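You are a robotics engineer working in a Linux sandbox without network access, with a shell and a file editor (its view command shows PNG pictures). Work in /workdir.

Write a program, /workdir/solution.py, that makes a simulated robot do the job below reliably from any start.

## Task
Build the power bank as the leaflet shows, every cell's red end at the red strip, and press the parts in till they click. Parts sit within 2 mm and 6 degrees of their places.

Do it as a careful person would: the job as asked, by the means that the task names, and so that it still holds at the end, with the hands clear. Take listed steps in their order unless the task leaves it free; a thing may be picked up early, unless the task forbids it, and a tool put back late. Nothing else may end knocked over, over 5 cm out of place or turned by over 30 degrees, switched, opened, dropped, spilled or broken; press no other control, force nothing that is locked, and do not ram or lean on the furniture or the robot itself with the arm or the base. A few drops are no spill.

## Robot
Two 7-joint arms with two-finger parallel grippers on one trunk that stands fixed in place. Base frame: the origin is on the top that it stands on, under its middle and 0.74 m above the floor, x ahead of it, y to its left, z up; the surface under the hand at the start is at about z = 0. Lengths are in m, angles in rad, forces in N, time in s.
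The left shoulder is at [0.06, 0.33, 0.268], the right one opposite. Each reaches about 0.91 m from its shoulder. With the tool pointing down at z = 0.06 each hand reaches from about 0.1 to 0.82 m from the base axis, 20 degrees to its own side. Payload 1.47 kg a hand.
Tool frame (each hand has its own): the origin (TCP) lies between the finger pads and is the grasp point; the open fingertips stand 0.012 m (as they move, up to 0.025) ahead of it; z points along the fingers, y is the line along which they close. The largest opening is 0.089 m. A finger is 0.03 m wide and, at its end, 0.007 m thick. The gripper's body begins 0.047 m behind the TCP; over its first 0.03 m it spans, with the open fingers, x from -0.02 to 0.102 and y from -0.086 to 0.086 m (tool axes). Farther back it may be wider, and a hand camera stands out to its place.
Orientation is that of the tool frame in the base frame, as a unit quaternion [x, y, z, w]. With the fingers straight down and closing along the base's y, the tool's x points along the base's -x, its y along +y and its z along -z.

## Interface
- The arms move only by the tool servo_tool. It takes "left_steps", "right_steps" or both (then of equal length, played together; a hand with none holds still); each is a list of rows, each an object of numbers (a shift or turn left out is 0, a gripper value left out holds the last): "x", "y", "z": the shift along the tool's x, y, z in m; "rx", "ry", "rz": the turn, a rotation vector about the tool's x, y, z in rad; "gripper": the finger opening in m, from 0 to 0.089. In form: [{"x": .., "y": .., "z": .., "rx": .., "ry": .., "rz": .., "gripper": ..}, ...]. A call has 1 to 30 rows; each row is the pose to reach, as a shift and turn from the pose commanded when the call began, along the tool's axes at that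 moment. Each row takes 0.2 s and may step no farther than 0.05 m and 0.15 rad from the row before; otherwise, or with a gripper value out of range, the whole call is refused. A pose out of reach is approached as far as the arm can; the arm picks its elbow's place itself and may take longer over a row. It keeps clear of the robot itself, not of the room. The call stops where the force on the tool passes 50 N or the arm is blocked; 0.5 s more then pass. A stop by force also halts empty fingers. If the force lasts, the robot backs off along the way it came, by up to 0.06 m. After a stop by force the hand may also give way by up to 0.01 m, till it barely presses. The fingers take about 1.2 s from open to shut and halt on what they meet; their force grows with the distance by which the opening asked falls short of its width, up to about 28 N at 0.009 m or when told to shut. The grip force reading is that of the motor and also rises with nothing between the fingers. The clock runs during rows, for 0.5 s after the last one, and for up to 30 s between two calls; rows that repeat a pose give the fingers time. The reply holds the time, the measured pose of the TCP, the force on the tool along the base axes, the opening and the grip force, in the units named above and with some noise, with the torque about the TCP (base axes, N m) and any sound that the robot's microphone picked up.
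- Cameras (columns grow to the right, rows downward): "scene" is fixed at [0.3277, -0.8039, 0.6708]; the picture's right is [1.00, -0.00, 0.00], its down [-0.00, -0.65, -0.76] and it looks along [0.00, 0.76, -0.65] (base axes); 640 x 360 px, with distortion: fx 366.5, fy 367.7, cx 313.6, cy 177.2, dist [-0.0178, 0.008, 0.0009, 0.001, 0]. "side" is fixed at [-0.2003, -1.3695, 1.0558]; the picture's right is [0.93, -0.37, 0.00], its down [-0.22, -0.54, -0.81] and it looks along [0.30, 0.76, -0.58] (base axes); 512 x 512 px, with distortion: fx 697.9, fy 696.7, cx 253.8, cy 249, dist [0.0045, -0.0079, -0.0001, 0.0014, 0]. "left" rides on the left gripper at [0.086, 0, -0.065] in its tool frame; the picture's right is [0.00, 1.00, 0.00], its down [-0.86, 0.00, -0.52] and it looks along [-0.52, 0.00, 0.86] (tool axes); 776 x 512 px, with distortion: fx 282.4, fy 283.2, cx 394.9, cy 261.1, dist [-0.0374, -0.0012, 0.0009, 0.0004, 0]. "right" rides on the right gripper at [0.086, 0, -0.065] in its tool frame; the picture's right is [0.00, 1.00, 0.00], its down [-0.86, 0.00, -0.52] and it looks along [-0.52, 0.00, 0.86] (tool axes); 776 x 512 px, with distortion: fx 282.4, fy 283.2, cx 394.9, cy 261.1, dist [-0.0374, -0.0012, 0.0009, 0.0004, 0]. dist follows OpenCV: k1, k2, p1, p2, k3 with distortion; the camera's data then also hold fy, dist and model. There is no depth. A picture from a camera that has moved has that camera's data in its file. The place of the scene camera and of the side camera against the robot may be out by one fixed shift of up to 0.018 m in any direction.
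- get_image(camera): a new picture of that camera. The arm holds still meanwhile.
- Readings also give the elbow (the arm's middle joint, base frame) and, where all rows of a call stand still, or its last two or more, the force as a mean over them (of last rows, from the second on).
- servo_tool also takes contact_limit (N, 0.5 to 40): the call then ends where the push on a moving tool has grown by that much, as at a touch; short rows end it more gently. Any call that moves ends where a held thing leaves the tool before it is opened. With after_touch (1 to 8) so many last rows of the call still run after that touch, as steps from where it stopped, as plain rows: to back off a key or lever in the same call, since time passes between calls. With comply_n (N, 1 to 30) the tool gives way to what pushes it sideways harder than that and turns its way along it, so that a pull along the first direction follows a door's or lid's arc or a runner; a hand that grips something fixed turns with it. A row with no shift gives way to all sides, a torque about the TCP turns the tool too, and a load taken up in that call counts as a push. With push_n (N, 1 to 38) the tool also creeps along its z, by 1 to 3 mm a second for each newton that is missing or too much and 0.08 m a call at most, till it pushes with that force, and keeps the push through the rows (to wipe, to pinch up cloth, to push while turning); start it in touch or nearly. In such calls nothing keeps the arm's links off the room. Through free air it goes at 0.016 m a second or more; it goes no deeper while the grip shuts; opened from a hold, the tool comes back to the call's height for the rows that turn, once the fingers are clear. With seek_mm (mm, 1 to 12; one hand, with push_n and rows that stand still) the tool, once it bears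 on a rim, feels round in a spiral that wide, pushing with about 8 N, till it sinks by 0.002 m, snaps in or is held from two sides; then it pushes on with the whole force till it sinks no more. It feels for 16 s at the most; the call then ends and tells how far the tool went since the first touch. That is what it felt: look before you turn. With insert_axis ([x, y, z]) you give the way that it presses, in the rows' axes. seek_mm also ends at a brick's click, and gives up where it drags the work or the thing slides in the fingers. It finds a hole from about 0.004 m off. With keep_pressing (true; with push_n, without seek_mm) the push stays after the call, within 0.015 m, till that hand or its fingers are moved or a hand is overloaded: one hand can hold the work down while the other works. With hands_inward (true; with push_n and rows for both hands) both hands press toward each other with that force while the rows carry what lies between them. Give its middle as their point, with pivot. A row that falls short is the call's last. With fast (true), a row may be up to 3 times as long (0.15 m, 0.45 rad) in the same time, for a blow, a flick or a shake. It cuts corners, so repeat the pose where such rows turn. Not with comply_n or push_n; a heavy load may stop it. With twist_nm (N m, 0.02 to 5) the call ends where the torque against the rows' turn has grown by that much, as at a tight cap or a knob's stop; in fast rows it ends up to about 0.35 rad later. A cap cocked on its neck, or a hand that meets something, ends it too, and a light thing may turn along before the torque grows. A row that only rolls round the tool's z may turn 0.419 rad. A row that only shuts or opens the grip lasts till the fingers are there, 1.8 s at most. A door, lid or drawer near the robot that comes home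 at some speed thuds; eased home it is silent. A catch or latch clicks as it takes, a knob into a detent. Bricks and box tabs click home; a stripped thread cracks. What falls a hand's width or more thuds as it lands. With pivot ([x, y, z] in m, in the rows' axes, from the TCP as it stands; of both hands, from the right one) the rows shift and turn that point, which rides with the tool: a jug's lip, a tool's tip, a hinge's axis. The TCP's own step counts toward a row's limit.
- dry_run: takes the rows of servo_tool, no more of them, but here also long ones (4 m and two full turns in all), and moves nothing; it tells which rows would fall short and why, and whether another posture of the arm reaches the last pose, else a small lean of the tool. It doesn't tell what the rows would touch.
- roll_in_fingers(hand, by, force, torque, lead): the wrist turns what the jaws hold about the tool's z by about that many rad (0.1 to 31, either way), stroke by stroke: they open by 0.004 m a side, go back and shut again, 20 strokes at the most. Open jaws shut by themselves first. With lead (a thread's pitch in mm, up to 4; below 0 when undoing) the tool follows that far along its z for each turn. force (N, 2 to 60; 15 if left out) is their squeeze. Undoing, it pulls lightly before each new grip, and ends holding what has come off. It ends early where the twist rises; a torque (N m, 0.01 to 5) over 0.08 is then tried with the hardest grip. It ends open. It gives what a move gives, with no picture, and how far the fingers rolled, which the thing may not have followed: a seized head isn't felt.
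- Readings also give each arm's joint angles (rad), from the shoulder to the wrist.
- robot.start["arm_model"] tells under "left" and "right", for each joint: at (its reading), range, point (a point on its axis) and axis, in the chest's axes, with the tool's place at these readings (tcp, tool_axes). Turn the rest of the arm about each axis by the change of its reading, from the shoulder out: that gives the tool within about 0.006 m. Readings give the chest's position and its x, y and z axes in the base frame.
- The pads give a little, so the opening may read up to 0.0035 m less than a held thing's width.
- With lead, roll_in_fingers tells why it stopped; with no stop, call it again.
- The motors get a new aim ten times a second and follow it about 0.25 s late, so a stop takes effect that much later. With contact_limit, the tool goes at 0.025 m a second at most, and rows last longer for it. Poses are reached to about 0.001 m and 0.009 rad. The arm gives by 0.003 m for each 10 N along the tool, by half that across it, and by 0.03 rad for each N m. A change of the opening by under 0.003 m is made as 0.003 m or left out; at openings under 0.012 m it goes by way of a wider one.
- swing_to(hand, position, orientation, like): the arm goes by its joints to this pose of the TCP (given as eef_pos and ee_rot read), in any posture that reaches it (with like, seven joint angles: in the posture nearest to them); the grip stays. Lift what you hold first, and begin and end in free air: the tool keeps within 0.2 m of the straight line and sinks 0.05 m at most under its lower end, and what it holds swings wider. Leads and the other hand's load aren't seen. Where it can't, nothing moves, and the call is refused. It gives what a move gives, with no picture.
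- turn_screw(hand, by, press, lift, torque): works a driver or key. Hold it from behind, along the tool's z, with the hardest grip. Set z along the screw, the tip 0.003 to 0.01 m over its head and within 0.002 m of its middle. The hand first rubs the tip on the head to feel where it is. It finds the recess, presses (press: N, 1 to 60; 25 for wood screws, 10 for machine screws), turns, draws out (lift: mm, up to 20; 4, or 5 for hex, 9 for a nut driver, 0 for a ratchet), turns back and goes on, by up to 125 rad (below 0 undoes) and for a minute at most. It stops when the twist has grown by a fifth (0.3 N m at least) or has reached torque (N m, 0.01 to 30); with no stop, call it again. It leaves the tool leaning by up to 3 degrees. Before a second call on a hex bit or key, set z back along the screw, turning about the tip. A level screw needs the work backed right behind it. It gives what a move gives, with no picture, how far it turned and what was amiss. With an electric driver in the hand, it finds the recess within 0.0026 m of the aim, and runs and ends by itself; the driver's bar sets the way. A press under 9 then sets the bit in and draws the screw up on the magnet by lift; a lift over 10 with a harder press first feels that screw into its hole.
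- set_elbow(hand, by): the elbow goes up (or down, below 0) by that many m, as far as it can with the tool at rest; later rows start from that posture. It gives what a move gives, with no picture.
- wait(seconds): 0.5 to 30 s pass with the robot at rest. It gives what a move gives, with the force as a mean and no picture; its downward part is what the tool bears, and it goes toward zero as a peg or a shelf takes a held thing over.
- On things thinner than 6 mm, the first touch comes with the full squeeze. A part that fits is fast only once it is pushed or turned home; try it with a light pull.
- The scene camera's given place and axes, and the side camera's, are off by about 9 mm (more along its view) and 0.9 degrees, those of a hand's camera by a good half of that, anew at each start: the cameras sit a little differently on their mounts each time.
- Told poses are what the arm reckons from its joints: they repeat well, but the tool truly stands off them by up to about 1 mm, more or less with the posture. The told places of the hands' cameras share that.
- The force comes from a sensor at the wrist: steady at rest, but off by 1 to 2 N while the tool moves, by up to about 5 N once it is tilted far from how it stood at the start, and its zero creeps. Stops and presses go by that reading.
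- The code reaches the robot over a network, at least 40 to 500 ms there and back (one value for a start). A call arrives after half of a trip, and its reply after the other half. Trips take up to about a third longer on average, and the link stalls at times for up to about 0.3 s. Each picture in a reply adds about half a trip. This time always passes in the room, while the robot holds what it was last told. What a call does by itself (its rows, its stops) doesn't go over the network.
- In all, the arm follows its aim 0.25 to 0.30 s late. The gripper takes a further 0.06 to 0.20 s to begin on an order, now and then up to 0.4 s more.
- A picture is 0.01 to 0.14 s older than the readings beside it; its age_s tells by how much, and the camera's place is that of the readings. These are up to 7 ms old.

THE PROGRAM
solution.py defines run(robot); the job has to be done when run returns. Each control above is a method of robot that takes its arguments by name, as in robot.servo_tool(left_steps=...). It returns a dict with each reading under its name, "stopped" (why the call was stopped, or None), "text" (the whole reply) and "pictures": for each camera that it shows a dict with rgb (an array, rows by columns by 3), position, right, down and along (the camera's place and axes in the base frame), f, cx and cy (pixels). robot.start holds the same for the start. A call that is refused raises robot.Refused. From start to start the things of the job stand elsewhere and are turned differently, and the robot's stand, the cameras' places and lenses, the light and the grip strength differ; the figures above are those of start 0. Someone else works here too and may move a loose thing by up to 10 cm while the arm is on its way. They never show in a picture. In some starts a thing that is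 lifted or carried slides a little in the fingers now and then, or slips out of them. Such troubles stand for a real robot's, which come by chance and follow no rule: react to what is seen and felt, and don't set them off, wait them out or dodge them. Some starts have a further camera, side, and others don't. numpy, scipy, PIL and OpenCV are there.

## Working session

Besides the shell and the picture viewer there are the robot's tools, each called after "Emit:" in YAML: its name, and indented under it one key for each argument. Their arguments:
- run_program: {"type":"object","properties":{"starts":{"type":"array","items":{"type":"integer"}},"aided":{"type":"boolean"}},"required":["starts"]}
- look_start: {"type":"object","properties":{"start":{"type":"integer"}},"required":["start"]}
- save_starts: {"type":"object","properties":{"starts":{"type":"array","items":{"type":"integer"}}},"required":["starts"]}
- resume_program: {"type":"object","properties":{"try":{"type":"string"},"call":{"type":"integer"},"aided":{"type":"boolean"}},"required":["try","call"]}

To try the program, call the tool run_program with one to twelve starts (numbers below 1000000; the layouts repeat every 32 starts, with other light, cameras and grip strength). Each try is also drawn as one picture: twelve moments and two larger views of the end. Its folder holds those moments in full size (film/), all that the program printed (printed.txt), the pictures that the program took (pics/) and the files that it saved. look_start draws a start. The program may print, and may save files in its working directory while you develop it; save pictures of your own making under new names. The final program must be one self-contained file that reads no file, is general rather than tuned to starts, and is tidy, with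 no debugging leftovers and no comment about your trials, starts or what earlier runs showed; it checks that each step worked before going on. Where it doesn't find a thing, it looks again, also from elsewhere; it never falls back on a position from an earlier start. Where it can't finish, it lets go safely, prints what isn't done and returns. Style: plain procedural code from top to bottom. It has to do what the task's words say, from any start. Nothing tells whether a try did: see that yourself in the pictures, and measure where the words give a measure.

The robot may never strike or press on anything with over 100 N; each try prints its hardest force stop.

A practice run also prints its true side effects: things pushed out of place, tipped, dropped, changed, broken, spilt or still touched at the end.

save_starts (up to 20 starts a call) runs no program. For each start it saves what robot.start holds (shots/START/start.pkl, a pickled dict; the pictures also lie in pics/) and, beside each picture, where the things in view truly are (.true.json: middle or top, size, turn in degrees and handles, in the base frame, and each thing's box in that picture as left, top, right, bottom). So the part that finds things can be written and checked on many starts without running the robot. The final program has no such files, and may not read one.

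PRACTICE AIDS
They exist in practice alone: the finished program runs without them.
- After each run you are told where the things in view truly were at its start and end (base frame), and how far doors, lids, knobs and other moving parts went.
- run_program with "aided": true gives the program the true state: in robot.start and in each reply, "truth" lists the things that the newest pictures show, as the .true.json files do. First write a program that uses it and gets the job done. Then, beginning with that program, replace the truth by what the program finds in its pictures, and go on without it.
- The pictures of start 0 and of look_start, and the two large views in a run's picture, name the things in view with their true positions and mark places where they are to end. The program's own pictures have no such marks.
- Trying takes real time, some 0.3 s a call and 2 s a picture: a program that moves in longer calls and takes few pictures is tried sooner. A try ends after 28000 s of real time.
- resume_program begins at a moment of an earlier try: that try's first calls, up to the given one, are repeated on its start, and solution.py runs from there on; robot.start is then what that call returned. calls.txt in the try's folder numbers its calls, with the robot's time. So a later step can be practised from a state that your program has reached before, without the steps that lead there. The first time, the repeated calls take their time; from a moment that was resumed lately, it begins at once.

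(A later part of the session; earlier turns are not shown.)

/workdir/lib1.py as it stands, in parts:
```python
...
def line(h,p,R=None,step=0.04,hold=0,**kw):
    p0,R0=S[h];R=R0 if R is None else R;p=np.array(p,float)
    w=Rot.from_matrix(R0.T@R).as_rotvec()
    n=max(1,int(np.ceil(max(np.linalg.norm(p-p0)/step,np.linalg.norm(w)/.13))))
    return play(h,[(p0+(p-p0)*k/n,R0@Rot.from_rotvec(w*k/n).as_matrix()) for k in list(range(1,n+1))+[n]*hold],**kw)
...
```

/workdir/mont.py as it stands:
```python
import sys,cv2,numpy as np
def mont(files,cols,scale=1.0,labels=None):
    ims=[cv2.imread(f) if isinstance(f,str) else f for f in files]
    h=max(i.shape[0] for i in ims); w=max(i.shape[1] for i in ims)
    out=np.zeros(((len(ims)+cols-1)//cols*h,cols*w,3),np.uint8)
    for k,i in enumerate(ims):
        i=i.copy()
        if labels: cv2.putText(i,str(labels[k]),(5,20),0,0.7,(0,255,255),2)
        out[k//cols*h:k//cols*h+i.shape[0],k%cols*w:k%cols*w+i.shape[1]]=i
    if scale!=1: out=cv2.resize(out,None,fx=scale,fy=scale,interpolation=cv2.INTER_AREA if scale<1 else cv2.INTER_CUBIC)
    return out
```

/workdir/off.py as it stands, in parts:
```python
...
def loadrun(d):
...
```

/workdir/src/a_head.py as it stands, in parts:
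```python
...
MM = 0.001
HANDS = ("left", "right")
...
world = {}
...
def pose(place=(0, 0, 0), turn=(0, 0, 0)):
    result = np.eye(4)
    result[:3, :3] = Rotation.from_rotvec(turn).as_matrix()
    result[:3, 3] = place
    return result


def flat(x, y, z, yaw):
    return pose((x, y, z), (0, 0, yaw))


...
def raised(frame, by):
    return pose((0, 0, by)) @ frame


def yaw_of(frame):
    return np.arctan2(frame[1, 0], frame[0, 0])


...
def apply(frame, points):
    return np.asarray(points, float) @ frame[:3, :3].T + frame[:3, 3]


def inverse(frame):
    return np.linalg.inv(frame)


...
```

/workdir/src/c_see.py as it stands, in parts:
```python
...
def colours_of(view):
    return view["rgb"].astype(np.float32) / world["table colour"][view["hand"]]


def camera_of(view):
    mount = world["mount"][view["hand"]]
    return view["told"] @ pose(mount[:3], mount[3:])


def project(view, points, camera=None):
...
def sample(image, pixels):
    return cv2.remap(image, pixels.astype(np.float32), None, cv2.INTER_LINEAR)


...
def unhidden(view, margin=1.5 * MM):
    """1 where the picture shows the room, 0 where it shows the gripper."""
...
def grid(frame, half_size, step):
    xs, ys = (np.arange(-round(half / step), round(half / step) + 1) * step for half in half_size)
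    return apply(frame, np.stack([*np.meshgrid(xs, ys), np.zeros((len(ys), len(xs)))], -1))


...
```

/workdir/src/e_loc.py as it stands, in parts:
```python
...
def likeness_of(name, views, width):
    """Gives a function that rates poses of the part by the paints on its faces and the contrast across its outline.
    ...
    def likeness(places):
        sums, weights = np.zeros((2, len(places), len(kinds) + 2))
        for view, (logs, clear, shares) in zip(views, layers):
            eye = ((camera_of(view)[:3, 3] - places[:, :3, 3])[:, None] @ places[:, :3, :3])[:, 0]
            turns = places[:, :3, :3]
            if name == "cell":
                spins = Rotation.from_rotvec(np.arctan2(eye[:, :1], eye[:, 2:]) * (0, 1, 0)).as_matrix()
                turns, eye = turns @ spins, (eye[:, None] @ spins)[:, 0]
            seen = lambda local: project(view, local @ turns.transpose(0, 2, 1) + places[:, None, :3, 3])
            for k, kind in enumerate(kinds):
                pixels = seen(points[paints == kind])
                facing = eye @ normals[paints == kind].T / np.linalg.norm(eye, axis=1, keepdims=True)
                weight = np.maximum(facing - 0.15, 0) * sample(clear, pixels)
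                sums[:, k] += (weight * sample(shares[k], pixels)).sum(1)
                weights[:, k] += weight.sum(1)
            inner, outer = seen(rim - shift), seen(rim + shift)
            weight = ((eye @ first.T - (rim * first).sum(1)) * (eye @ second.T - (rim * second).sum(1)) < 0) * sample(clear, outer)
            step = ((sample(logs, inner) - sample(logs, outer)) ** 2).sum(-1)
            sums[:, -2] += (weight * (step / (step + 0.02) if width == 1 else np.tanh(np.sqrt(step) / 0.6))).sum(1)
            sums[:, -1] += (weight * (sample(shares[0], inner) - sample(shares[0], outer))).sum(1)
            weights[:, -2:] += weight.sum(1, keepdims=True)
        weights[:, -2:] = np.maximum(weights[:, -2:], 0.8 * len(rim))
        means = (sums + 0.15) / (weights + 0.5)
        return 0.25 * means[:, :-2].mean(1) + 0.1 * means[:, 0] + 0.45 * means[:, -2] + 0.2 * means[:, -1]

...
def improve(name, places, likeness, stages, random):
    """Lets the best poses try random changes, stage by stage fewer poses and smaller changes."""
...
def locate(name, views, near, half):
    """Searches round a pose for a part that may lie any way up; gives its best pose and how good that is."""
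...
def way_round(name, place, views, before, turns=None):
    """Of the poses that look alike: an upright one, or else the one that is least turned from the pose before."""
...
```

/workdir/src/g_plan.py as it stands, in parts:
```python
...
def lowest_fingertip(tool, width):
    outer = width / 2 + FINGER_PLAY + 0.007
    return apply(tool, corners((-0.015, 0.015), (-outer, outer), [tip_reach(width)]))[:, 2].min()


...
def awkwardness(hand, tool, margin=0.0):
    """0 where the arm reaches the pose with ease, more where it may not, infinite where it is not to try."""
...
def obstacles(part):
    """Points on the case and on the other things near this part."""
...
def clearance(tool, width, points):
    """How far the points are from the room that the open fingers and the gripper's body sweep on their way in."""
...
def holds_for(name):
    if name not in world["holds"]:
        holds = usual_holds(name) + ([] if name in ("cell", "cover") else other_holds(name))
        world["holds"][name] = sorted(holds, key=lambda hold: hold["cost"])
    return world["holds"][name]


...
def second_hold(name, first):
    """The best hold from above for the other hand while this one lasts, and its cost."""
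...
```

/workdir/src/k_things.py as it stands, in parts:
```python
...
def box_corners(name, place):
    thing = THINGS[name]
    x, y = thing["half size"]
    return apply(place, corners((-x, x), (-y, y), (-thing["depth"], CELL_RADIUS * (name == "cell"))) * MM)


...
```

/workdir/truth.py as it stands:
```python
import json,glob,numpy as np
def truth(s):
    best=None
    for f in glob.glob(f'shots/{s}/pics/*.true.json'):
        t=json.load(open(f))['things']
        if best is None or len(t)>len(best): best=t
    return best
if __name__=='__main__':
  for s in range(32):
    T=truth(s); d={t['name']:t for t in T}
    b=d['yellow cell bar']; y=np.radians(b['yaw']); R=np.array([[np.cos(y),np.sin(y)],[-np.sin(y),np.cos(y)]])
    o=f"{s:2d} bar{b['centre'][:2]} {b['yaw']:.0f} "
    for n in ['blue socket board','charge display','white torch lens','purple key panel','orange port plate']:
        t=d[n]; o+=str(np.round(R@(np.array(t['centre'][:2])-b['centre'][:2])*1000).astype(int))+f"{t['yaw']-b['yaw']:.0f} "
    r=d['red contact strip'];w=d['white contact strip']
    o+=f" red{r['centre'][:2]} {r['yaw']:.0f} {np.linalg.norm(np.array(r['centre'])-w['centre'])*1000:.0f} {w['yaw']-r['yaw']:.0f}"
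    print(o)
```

```bash
cd /workdir && export OMP_NUM_THREADS=1 && cat >> off.py <<'EOF'
def note(*a): print(*a)
def note_located(*a): pass
def note_close(*a): pass
def state(V,n):
    v=V[n];world.update(case=dict(v['case']),loose=list(v['loose']),built=list(v['built']),located=None,unmeasured=False,refused=[],holds=world.get('holds',{}))
    world['jig']=('jig',raised(v['case']['left'],.013));world['front']=world['jig'][1][0,3]+.08;world['survey']=V[:8]
    world['aim']={h:v['tool'] for h in HANDS};world['posture']={h:0 for h in HANDS};world['parked']={h:False for h in HANDS}
EOF
cat > t11.py <<'EOF'
from off import *
V=loadrun('runs/036_start20');state(V,40)
t=time.time();place,s=locate('lens',V[40:44],pose((.282,-.55,.05)),.16);print(time.time()-t,s)
place=way_round('lens',place,V[40:44],flat(.282,-.55,.05,np.radians(88)));print(place[:3,:3].round(2).tolist(),place[:3,3]*1000)
part=('lens',place);world['loose'].append(part);world['located']=part;world['unmeasured']=True
print(box_corners(*part)*1000)
others=obstacles(part);ground=np.clip(box_corners(*part)[:,2].min(),0,.004)
for hold in holds_for('lens'):
    tool=place@hold['grasp']
    if tool[2,2]<-.75:
        print('c%.1f w%.0f z%.2f gz%.1f thin%d low %.1f clear %.1f second %.1f'%(hold['cost'],hold['width']*1000,tool[2,2],hold['grasp'][2,2],hold['thin'],(ground+MM-lowest_fingertip(tool,hold['width']))*1000,clearance(tool,hold['width'],others)*1000,second_hold('lens',hold)[0]),apply(inverse(hold['grasp']),(0,0,-.0095))*1000,awkwardness('right',tool))
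EOF
python3 t11.py
```

```text
3.4937586784362793 0.9032264181185817
[[-0.02, -0.44, 0.9], [1.0, 0.05, 0.05], [-0.07, 0.9, 0.44]] [ 282.9 -547.3   14.8]
[[ 266.9 -558.3    5.4]
 [ 284.  -557.4   13.7]
 [ 265.2 -558.1    9. ]
 [ 282.2 -557.1   17.3]
 [ 266.5 -538.4    4. ]
 [ 283.5 -537.4   12.3]
 [ 264.7 -538.2    7.6]
 [ 281.8 -537.2   15.9]]
c3.0 w20 z-0.90 gz-0.0 thin1 low 3.7 clear 21.0 second inf [ 0.  0. 24.] 0.2
c3.0 w20 z-0.90 gz-0.0 thin1 low 3.7 clear 21.0 second inf [ 0.  0. 24.] 0.2
c3.0 w19 z-0.90 gz-0.0 thin1 low 6.4 clear 29.3 second inf [ 0.  0. 24.] inf
c3.0 w19 z-0.90 gz-0.0 thin1 low 6.4 clear 29.3 second inf [ 0.  0. 24.] 0.2
c3.1 w20 z-0.90 gz-0.0 thin1 low 1.6 clear 21.0 second inf [-4.8  0.  24. ] 0.2
c3.1 w20 z-0.90 gz-0.0 thin1 low 5.8 clear 21.0 second inf [ 4.7  0.  24. ] 0.2
c3.1 w20 z-0.90 gz-0.0 thin1 low 5.8 clear 21.0 second inf [-4.7  0.  24. ] 0.2
c3.1 w20 z-0.90 gz-0.0 thin1 low 1.6 clear 21.0 second inf [ 4.8  0.  24. ] 0.2
c3.1 w19 z-0.90 gz-0.0 thin1 low 6.1 clear 24.3 second inf [-5.  0. 24.] 0.0
c3.1 w19 z-0.90 gz-0.0 thin1 low 6.8 clear 34.3 second inf [ 5.  0. 24.] inf
c3.1 w19 z-0.90 gz-0.0 thin1 low 6.8 clear 34.3 second inf [-5.  0. 24.] 0.2
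c3.1 w19 z-0.90 gz-0.0 thin1 low 6.1 clear 24.3 second inf [ 5.  0. 24.] 0.0
c3.2 w20 z-0.90 gz-0.0 thin1 low 0.6 clear 21.0 second inf [-7.1  0.  24. ] 0.0
c3.2 w20 z-0.90 gz-0.0 thin1 low 6.8 clear 21.0 second inf [ 7.1  0.  24. ] 0.2
c3.2 w20 z-0.90 gz-0.0 thin1 low 6.8 clear 21.0 second inf [-7.1  0.  24. ] 0.2
c3.2 w20 z-0.90 gz-0.0 thin1 low 0.6 clear 21.0 second inf [ 7.1  0.  24. ] 0.0
c3.2 w19 z-0.90 gz-0.0 thin1 low 5.9 clear 21.8 second inf [-7.5  0.  24. ] 0.0
c3.2 w19 z-0.90 gz-0.0 thin1 low 6.9 clear 34.5 second inf [ 7.5  0.  24. ] inf
c3.2 w19 z-0.90 gz-0.0 thin1 low 6.9 clear 34.5 second inf [-7.5  0.  24. ] 0.2
c3.2 w19 z-0.90 gz-0.0 thin1 low 5.9 clear 21.8 second inf [ 7.5  0.  24. ] 0.0
c4.4 w20 z-0.90 gz-0.0 thin1 low -3.1 clear 21.0 second inf [-15.5   0.   24. ] 0.0
c4.4 w20 z-0.90 gz-0.0 thin1 low 10.5 clear 21.0 second 3.0 [15.5  0.  24. ] 0.2
c4.4 w20 z-0.90 gz-0.0 thin1 low 10.5 clear 21.0 second 0.0 [-15.5   0.   24. ] 0.2
c4.4 w20 z-0.90 gz-0.0 thin1 low -3.1 clear 21.0 second inf [15.5  0.  24. ] 0.0
c4.4 w19 z-0.90 gz-0.0 thin1 low 5.3 clear 13.3 second inf [-16.   0.  24.] 0.0
c4.4 w19 z-0.90 gz-0.0 thin1 low 7.5 clear 35.3 second inf [16.  0. 24.] inf
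c4.4 w19 z-0.90 gz-0.0 thin1 low 7.5 clear 35.3 second inf [-16.   0.  24.] 0.2
c4.4 w19 z-0.90 gz-0.0 thin1 low 5.3 clear 13.3 second inf [16.  0. 24.] 0.0
c6.5 w20 z-0.90 gz-0.0 thin1 low 12.9 clear 21.0 second 3.0 [21.  0. 24.] 0.2
c6.5 w20 z-0.90 gz-0.0 thin1 low -5.5 clear 21.0 second inf [-21.   0.  24.] 0.0
c6.5 w20 z-0.90 gz-0.0 thin1 low -5.5 clear 21.0 second inf [21.  0. 24.] 0.0
c6.5 w20 z-0.90 gz-0.0 thin1 low 12.9 clear 21.0 second 0.0 [-21.   0.  24.] 0.2
c6.5 w19 z-0.90 gz-0.0 thin1 low 7.9 clear 35.7 second inf [21.5  0.  24. ] inf
c6.5 w19 z-0.90 gz-0.0 thin1 low 4.9 clear 9.1 second inf [-21.5   0.   24. ] 0.0
c6.5 w19 z-0.90 gz-0.0 thin1 low 4.9 clear 9.1 second inf [21.5  0.  24. ] 0.0
c6.5 w19 z-0.90 gz-0.0 thin1 low 7.9 clear 35.7 second inf [-21.5   0.   24. ] 0.2
```

```bash
cd /workdir && export OMP_NUM_THREADS=1 && cat > t12.py <<'EOF'
from off import *
V=loadrun('runs/036_start25')
def rect(v,P,half,z,step=.25*MM):
    pts=grid(flat(*P[:2,3],z*MM,yaw_of(P)),np.array(half)*MM,step);im=sample(colours_of(v),project(v,pts))
    im=np.ascontiguousarray(np.clip(im**.8*170,0,255).astype(np.uint8)[::-1,:,::-1])
    for k in range(-12,13):
        cv2.line(im,(im.shape[1]//2+k*40,0),(im.shape[1]//2+k*40,6),(0,0,255));cv2.line(im,(0,im.shape[0]//2+k*40),(6,im.shape[0]//2+k*40),(0,0,255))
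    return im
P=flat(.285,-.54,0,np.radians(-97))
c=[(np.linalg.norm(camera_of(v)[:2,3]-P[:2,3]),camera_of(v)[2,3],i,v['tag']) for i,v in enumerate(V) if i>40]
print([(round(a,2),round(b,2),i,t) for a,b,i,t in sorted(c)[:16]])
idx=[i for a,b,i,t in sorted(c) if t in('bar','cover')][:3]
cv2.imwrite('v/m1.png',np.vstack([rect(V[i],P,(140,45),10) for i in idx]))
EOF
python3 t12.py
```

```text
[(np.float64(0.01), np.float64(0.19), 48, 'lens'), (np.float64(0.03), np.float64(0.19), 55, 'key'), (np.float64(0.05), np.float64(0.19), 54, 'key'), (np.float64(0.05), np.float64(0.19), 65, 'bar'), (np.float64(0.08), np.float64(0.19), 49, 'lens'), (np.float64(0.1), np.float64(0.19), 66, 'bar'), (np.float64(0.15), np.float64(0.24), 71, 'cover'), (np.float64(0.17), np.float64(0.24), 72, 'cover'), (np.float64(0.25), np.float64(0.17), 46, 'after plate'), (np.float64(0.25), np.float64(0.16), 45, 'plate'), (np.float64(0.25), np.float64(0.16), 44, 'plate'), (np.float64(0.32), np.float64(0.16), 50, 'lens'), (np.float64(0.32), np.float64(0.16), 51, 'lens'), (np.float64(0.32), np.float64(0.17), 52, 'after lens'), (np.float64(0.32), np.float64(0.16), 47, 'lens'), (np.float64(0.32), np.float64(0.16), 56, 'key')]
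```

View /workdir/v/m1.png

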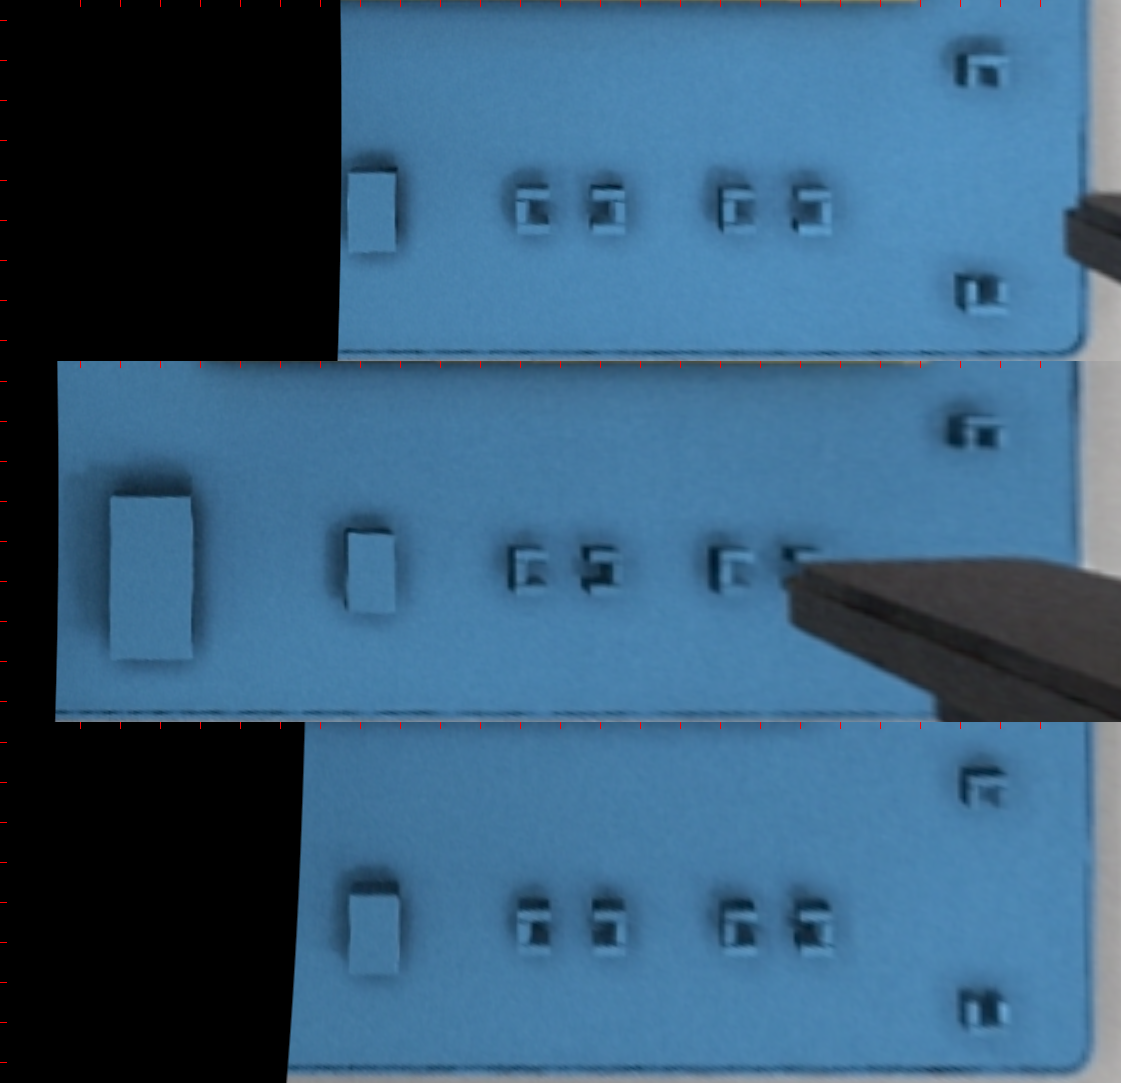

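```bash
cd /workdir && export OMP_NUM_THREADS=1 && nproc && cat > t11.py <<'EOF'
from off import *
src=open('src/e_loc.py').read().replace("        return 0.25 * means","        TERMS[0]=means\n        return 0.25 * means");TERMS=[0];exec(src)
for run,sets in (('036_start22',[(41,(168,-527)),(46,(424,-280)),(50,(330,-151)),(66,(320,-190)),(70,(480,-180)),(78,(480,-180)),(82,(324,-300)),(86,(324,-150)),(91,(424,-280)),(99,(425,-280)),(104,(424,-232))]),('036_start20',[(40,(282,-550))])):
    V=loadrun('runs/'+run)
    for n,xy in sets:
        state(V,n);W=V[n:n+4];near=flat(*np.array(xy)*MM,.05,np.radians(-90))
        place,s=locate('lens',W,near,.16);L=likeness_of('lens',W,1);L(place[None]);a=TERMS[0][0].copy()
        t=[t for t in V[n]['truth'] if t['name'].startswith('white t')]
        out='%d found %s s%.2f %s'%(n,apply(place,(0,0,-.0095))*1000,s,np.round(a,2).tolist())
        if t:
            P=flat(*t[0]['centre'][:2],t[0]['centre'][2]+.0095,np.radians(t[0]['yaw']))
            P,s=improve('lens',np.array([P]*8),L,((8,40,12,.7),),np.random.default_rng(0));L(P[None])
            out+=' | true %s s%.2f %s'%(apply(P,(0,0,-.0095))*1000,s,np.round(TERMS[0][0],2).tolist())
        print(out)
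EOF
python3 t11.py
```

```text
1
41 found [ 167.5 -527.3   14.9] s0.75 [0.81, 0.14, 0.92, 0.67] | true [ 167.4 -527.4   15.7] s0.75 [0.82, 0.13, 0.92, 0.69]
46 found [ 329.2 -128.4   18.5] s0.58 [0.68, 0.18, 0.81, 0.47] | true [ 424.3 -280.7   10.3] s0.54 [0.79, 0.14, 0.69, 0.18]
50 found [ 424.8 -280.7    9.7] s0.69 [0.97, 0.59, 0.85, 0.11] | true [ 424.7 -281.8   10. ] s0.70 [0.97, 0.58, 0.85, 0.12]
66 found [275.5 -51.9  10.5] s0.65 [0.97, 0.28, 0.73, 0.54] | true [ 424.3 -281.    10.3] s0.53 [0.79, 0.15, 0.69, 0.1]
70 found [ 494.8 -176.6   36.9] s0.69 [0.94, 0.28, 0.83, 0.61] | true [ 425.2 -281.3    8.9] s0.64 [0.98, 0.55, 0.79, -0.0]
78 found [ 496.2 -178.5   34.9] s0.72 [0.95, 0.3, 0.87, 0.63] | true [ 425.7 -281.1    8.4] s0.65 [0.97, 0.65, 0.79, -0.01]
82 found [ 324.8 -303.    33.9] s0.69 [0.65, 0.09, 0.94, 0.6] | true [ 424.2 -281.9    9. ] s0.56 [0.94, 0.19, 0.73, 0.02]
86 found [ 492.1 -289.2    7.8] s0.67 [0.95, 0.3, 0.59, 0.51] | true [ 425.4 -281.3    9. ] s0.61 [0.96, 0.6, 0.73, -0.03]
91 found [ 425.8 -281.     8.2] s0.68 [0.96, 0.58, 0.82, 0.06] | true [ 425.4 -280.8    8.4] s0.68 [0.97, 0.61, 0.83, 0.07]
99 found [ 425.3 -281.     9.6] s0.68 [0.97, 0.58, 0.81, 0.05] | true [ 425.1 -281.2    9.5] s0.67 [0.97, 0.61, 0.82, 0.04]
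104 found [ 483.4 -208.6   14.3] s0.57 [0.98, 0.06, 0.66, 0.5] | true [ 423.4 -232.2   10.9] s0.54 [0.73, 0.16, 0.7, 0.22]
40 found [ 274.3 -547.8   10.6] s0.90 [0.98, 0.89, 0.97, 0.92] | true [ 274.1 -547.9   10.7] s0.90 [0.98, 0.89, 0.97, 0.91]
```

```bash
cd /workdir && export OMP_NUM_THREADS=1 && cat > t12.py <<'EOF'
from off import *
def top(run,idx,mid,half,z=0):
    V=loadrun('runs/'+run);pts=grid(flat(*mid,z,0),half,.001);S=0;W=1e-6
    for i in idx:
        v=V[i];px=project(v,pts);off=camera_of(v)[:3,3]-pts;w=(sample(unhidden(v,.004),px)*(off[...,2]/(off**2).sum(-1))**4)[...,None];S=S+w*sample(colours_of(v),px);W=W+w
    im=np.ascontiguousarray(np.clip(S/W*170,0,255).astype(np.uint8)[::-1,:,::-1])
    for x in np.arange(0,.7,.05):
        u=int((x-mid[0]+half[0])*1000);cv2.line(im,(u,0),(u,10),(0,0,255));cv2.putText(im,'%d'%(x*100+.1),(u-8,22),0,.35,(0,0,255))
    return im
cv2.imwrite('v/m1.png',np.hstack([top('036_start22',range(0,8),(.3,-.2),(.32,.45)),top('032_start27',range(0,8),(.3,.15),(.32,.45))]))
EOF
python3 t12.py
```

```text
(no output)
```

View /workdir/v/m1.png

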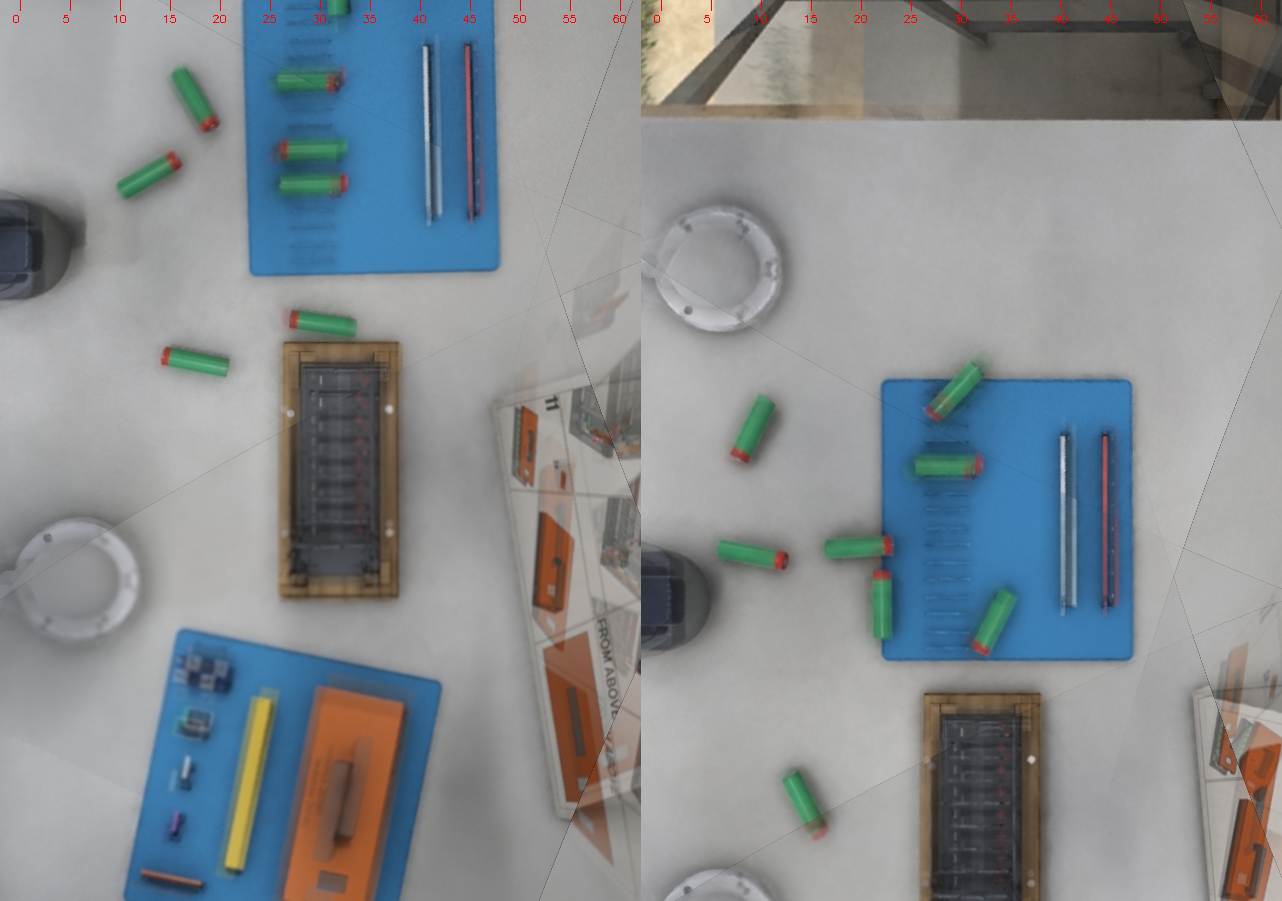

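```bash
cd /workdir && export OMP_NUM_THREADS=1 && grep -oh "heard: [^|]*" runs/0[23]*/log.txt | sort | uniq -c | sort -rn | head; cat > t12.py <<'EOF'
from off import *
V=loadrun('runs/036_start25')
def rect(v,P,half,z,step=.25*MM):
    pts=grid(flat(*P[:2,3],z*MM,yaw_of(P)),np.array(half)*MM,step);im=sample(colours_of(v),project(v,pts))
    im=np.ascontiguousarray(np.clip(im**.8*170,0,255).astype(np.uint8)[::-1,:,::-1])
    for k in range(-12,13):
        cv2.line(im,(im.shape[1]//2+k*40,0),(im.shape[1]//2+k*40,6),(0,0,255));cv2.line(im,(0,im.shape[0]//2+k*40),(6,im.shape[0]//2+k*40),(0,0,255))
    return im
ims=[rect(V[71],flat(.340,-.545,0,np.radians(-97)),(110,22),14)]
V=loadrun('runs/028_start7');P=flat(.456,.271,0,np.radians(-90))
c=sorted((np.linalg.norm(camera_of(v)[:2,3]-P[:2,3]),i) for i,v in enumerate(V) if v['tag']=='cell')
ims+=[rect(V[i],P,(110,35),10) for _,i in c[:1]]
cv2.imwrite('v/m1.png',np.vstack(ims))
EOF
python3 t12.py
```

```text
     28 heard: snap
      7 heard: thud None
      3 heard: snap q -0.2 -0.3 0.3 3.0 0.2 0.5 1.5
      3 heard: snap q -0.1 0.6 1.1 2.2 2.4 -0.8 -0.1
      2 heard: snap q 0.2 0.8 1.0 1.9 2.3 -1.0 0.0
      2 heard: snap q 0.2 -0.0 0.6 2.6 0.0 0.5 -2.4
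      2 heard: snap q 0.0 0.2 0.8 2.4 -0.3 0.6 1.1
      2 heard: snap q -2.1 0.4 2.3 2.9 -0.6 0.6 0.7
      2 heard: snap q -0.5 0.5 1.2 2.4 2.4 -0.7 -0.3
      2 heard: snap q -0.1 0.7 1.1 2.1 -0.8 0.9 -1.6
```

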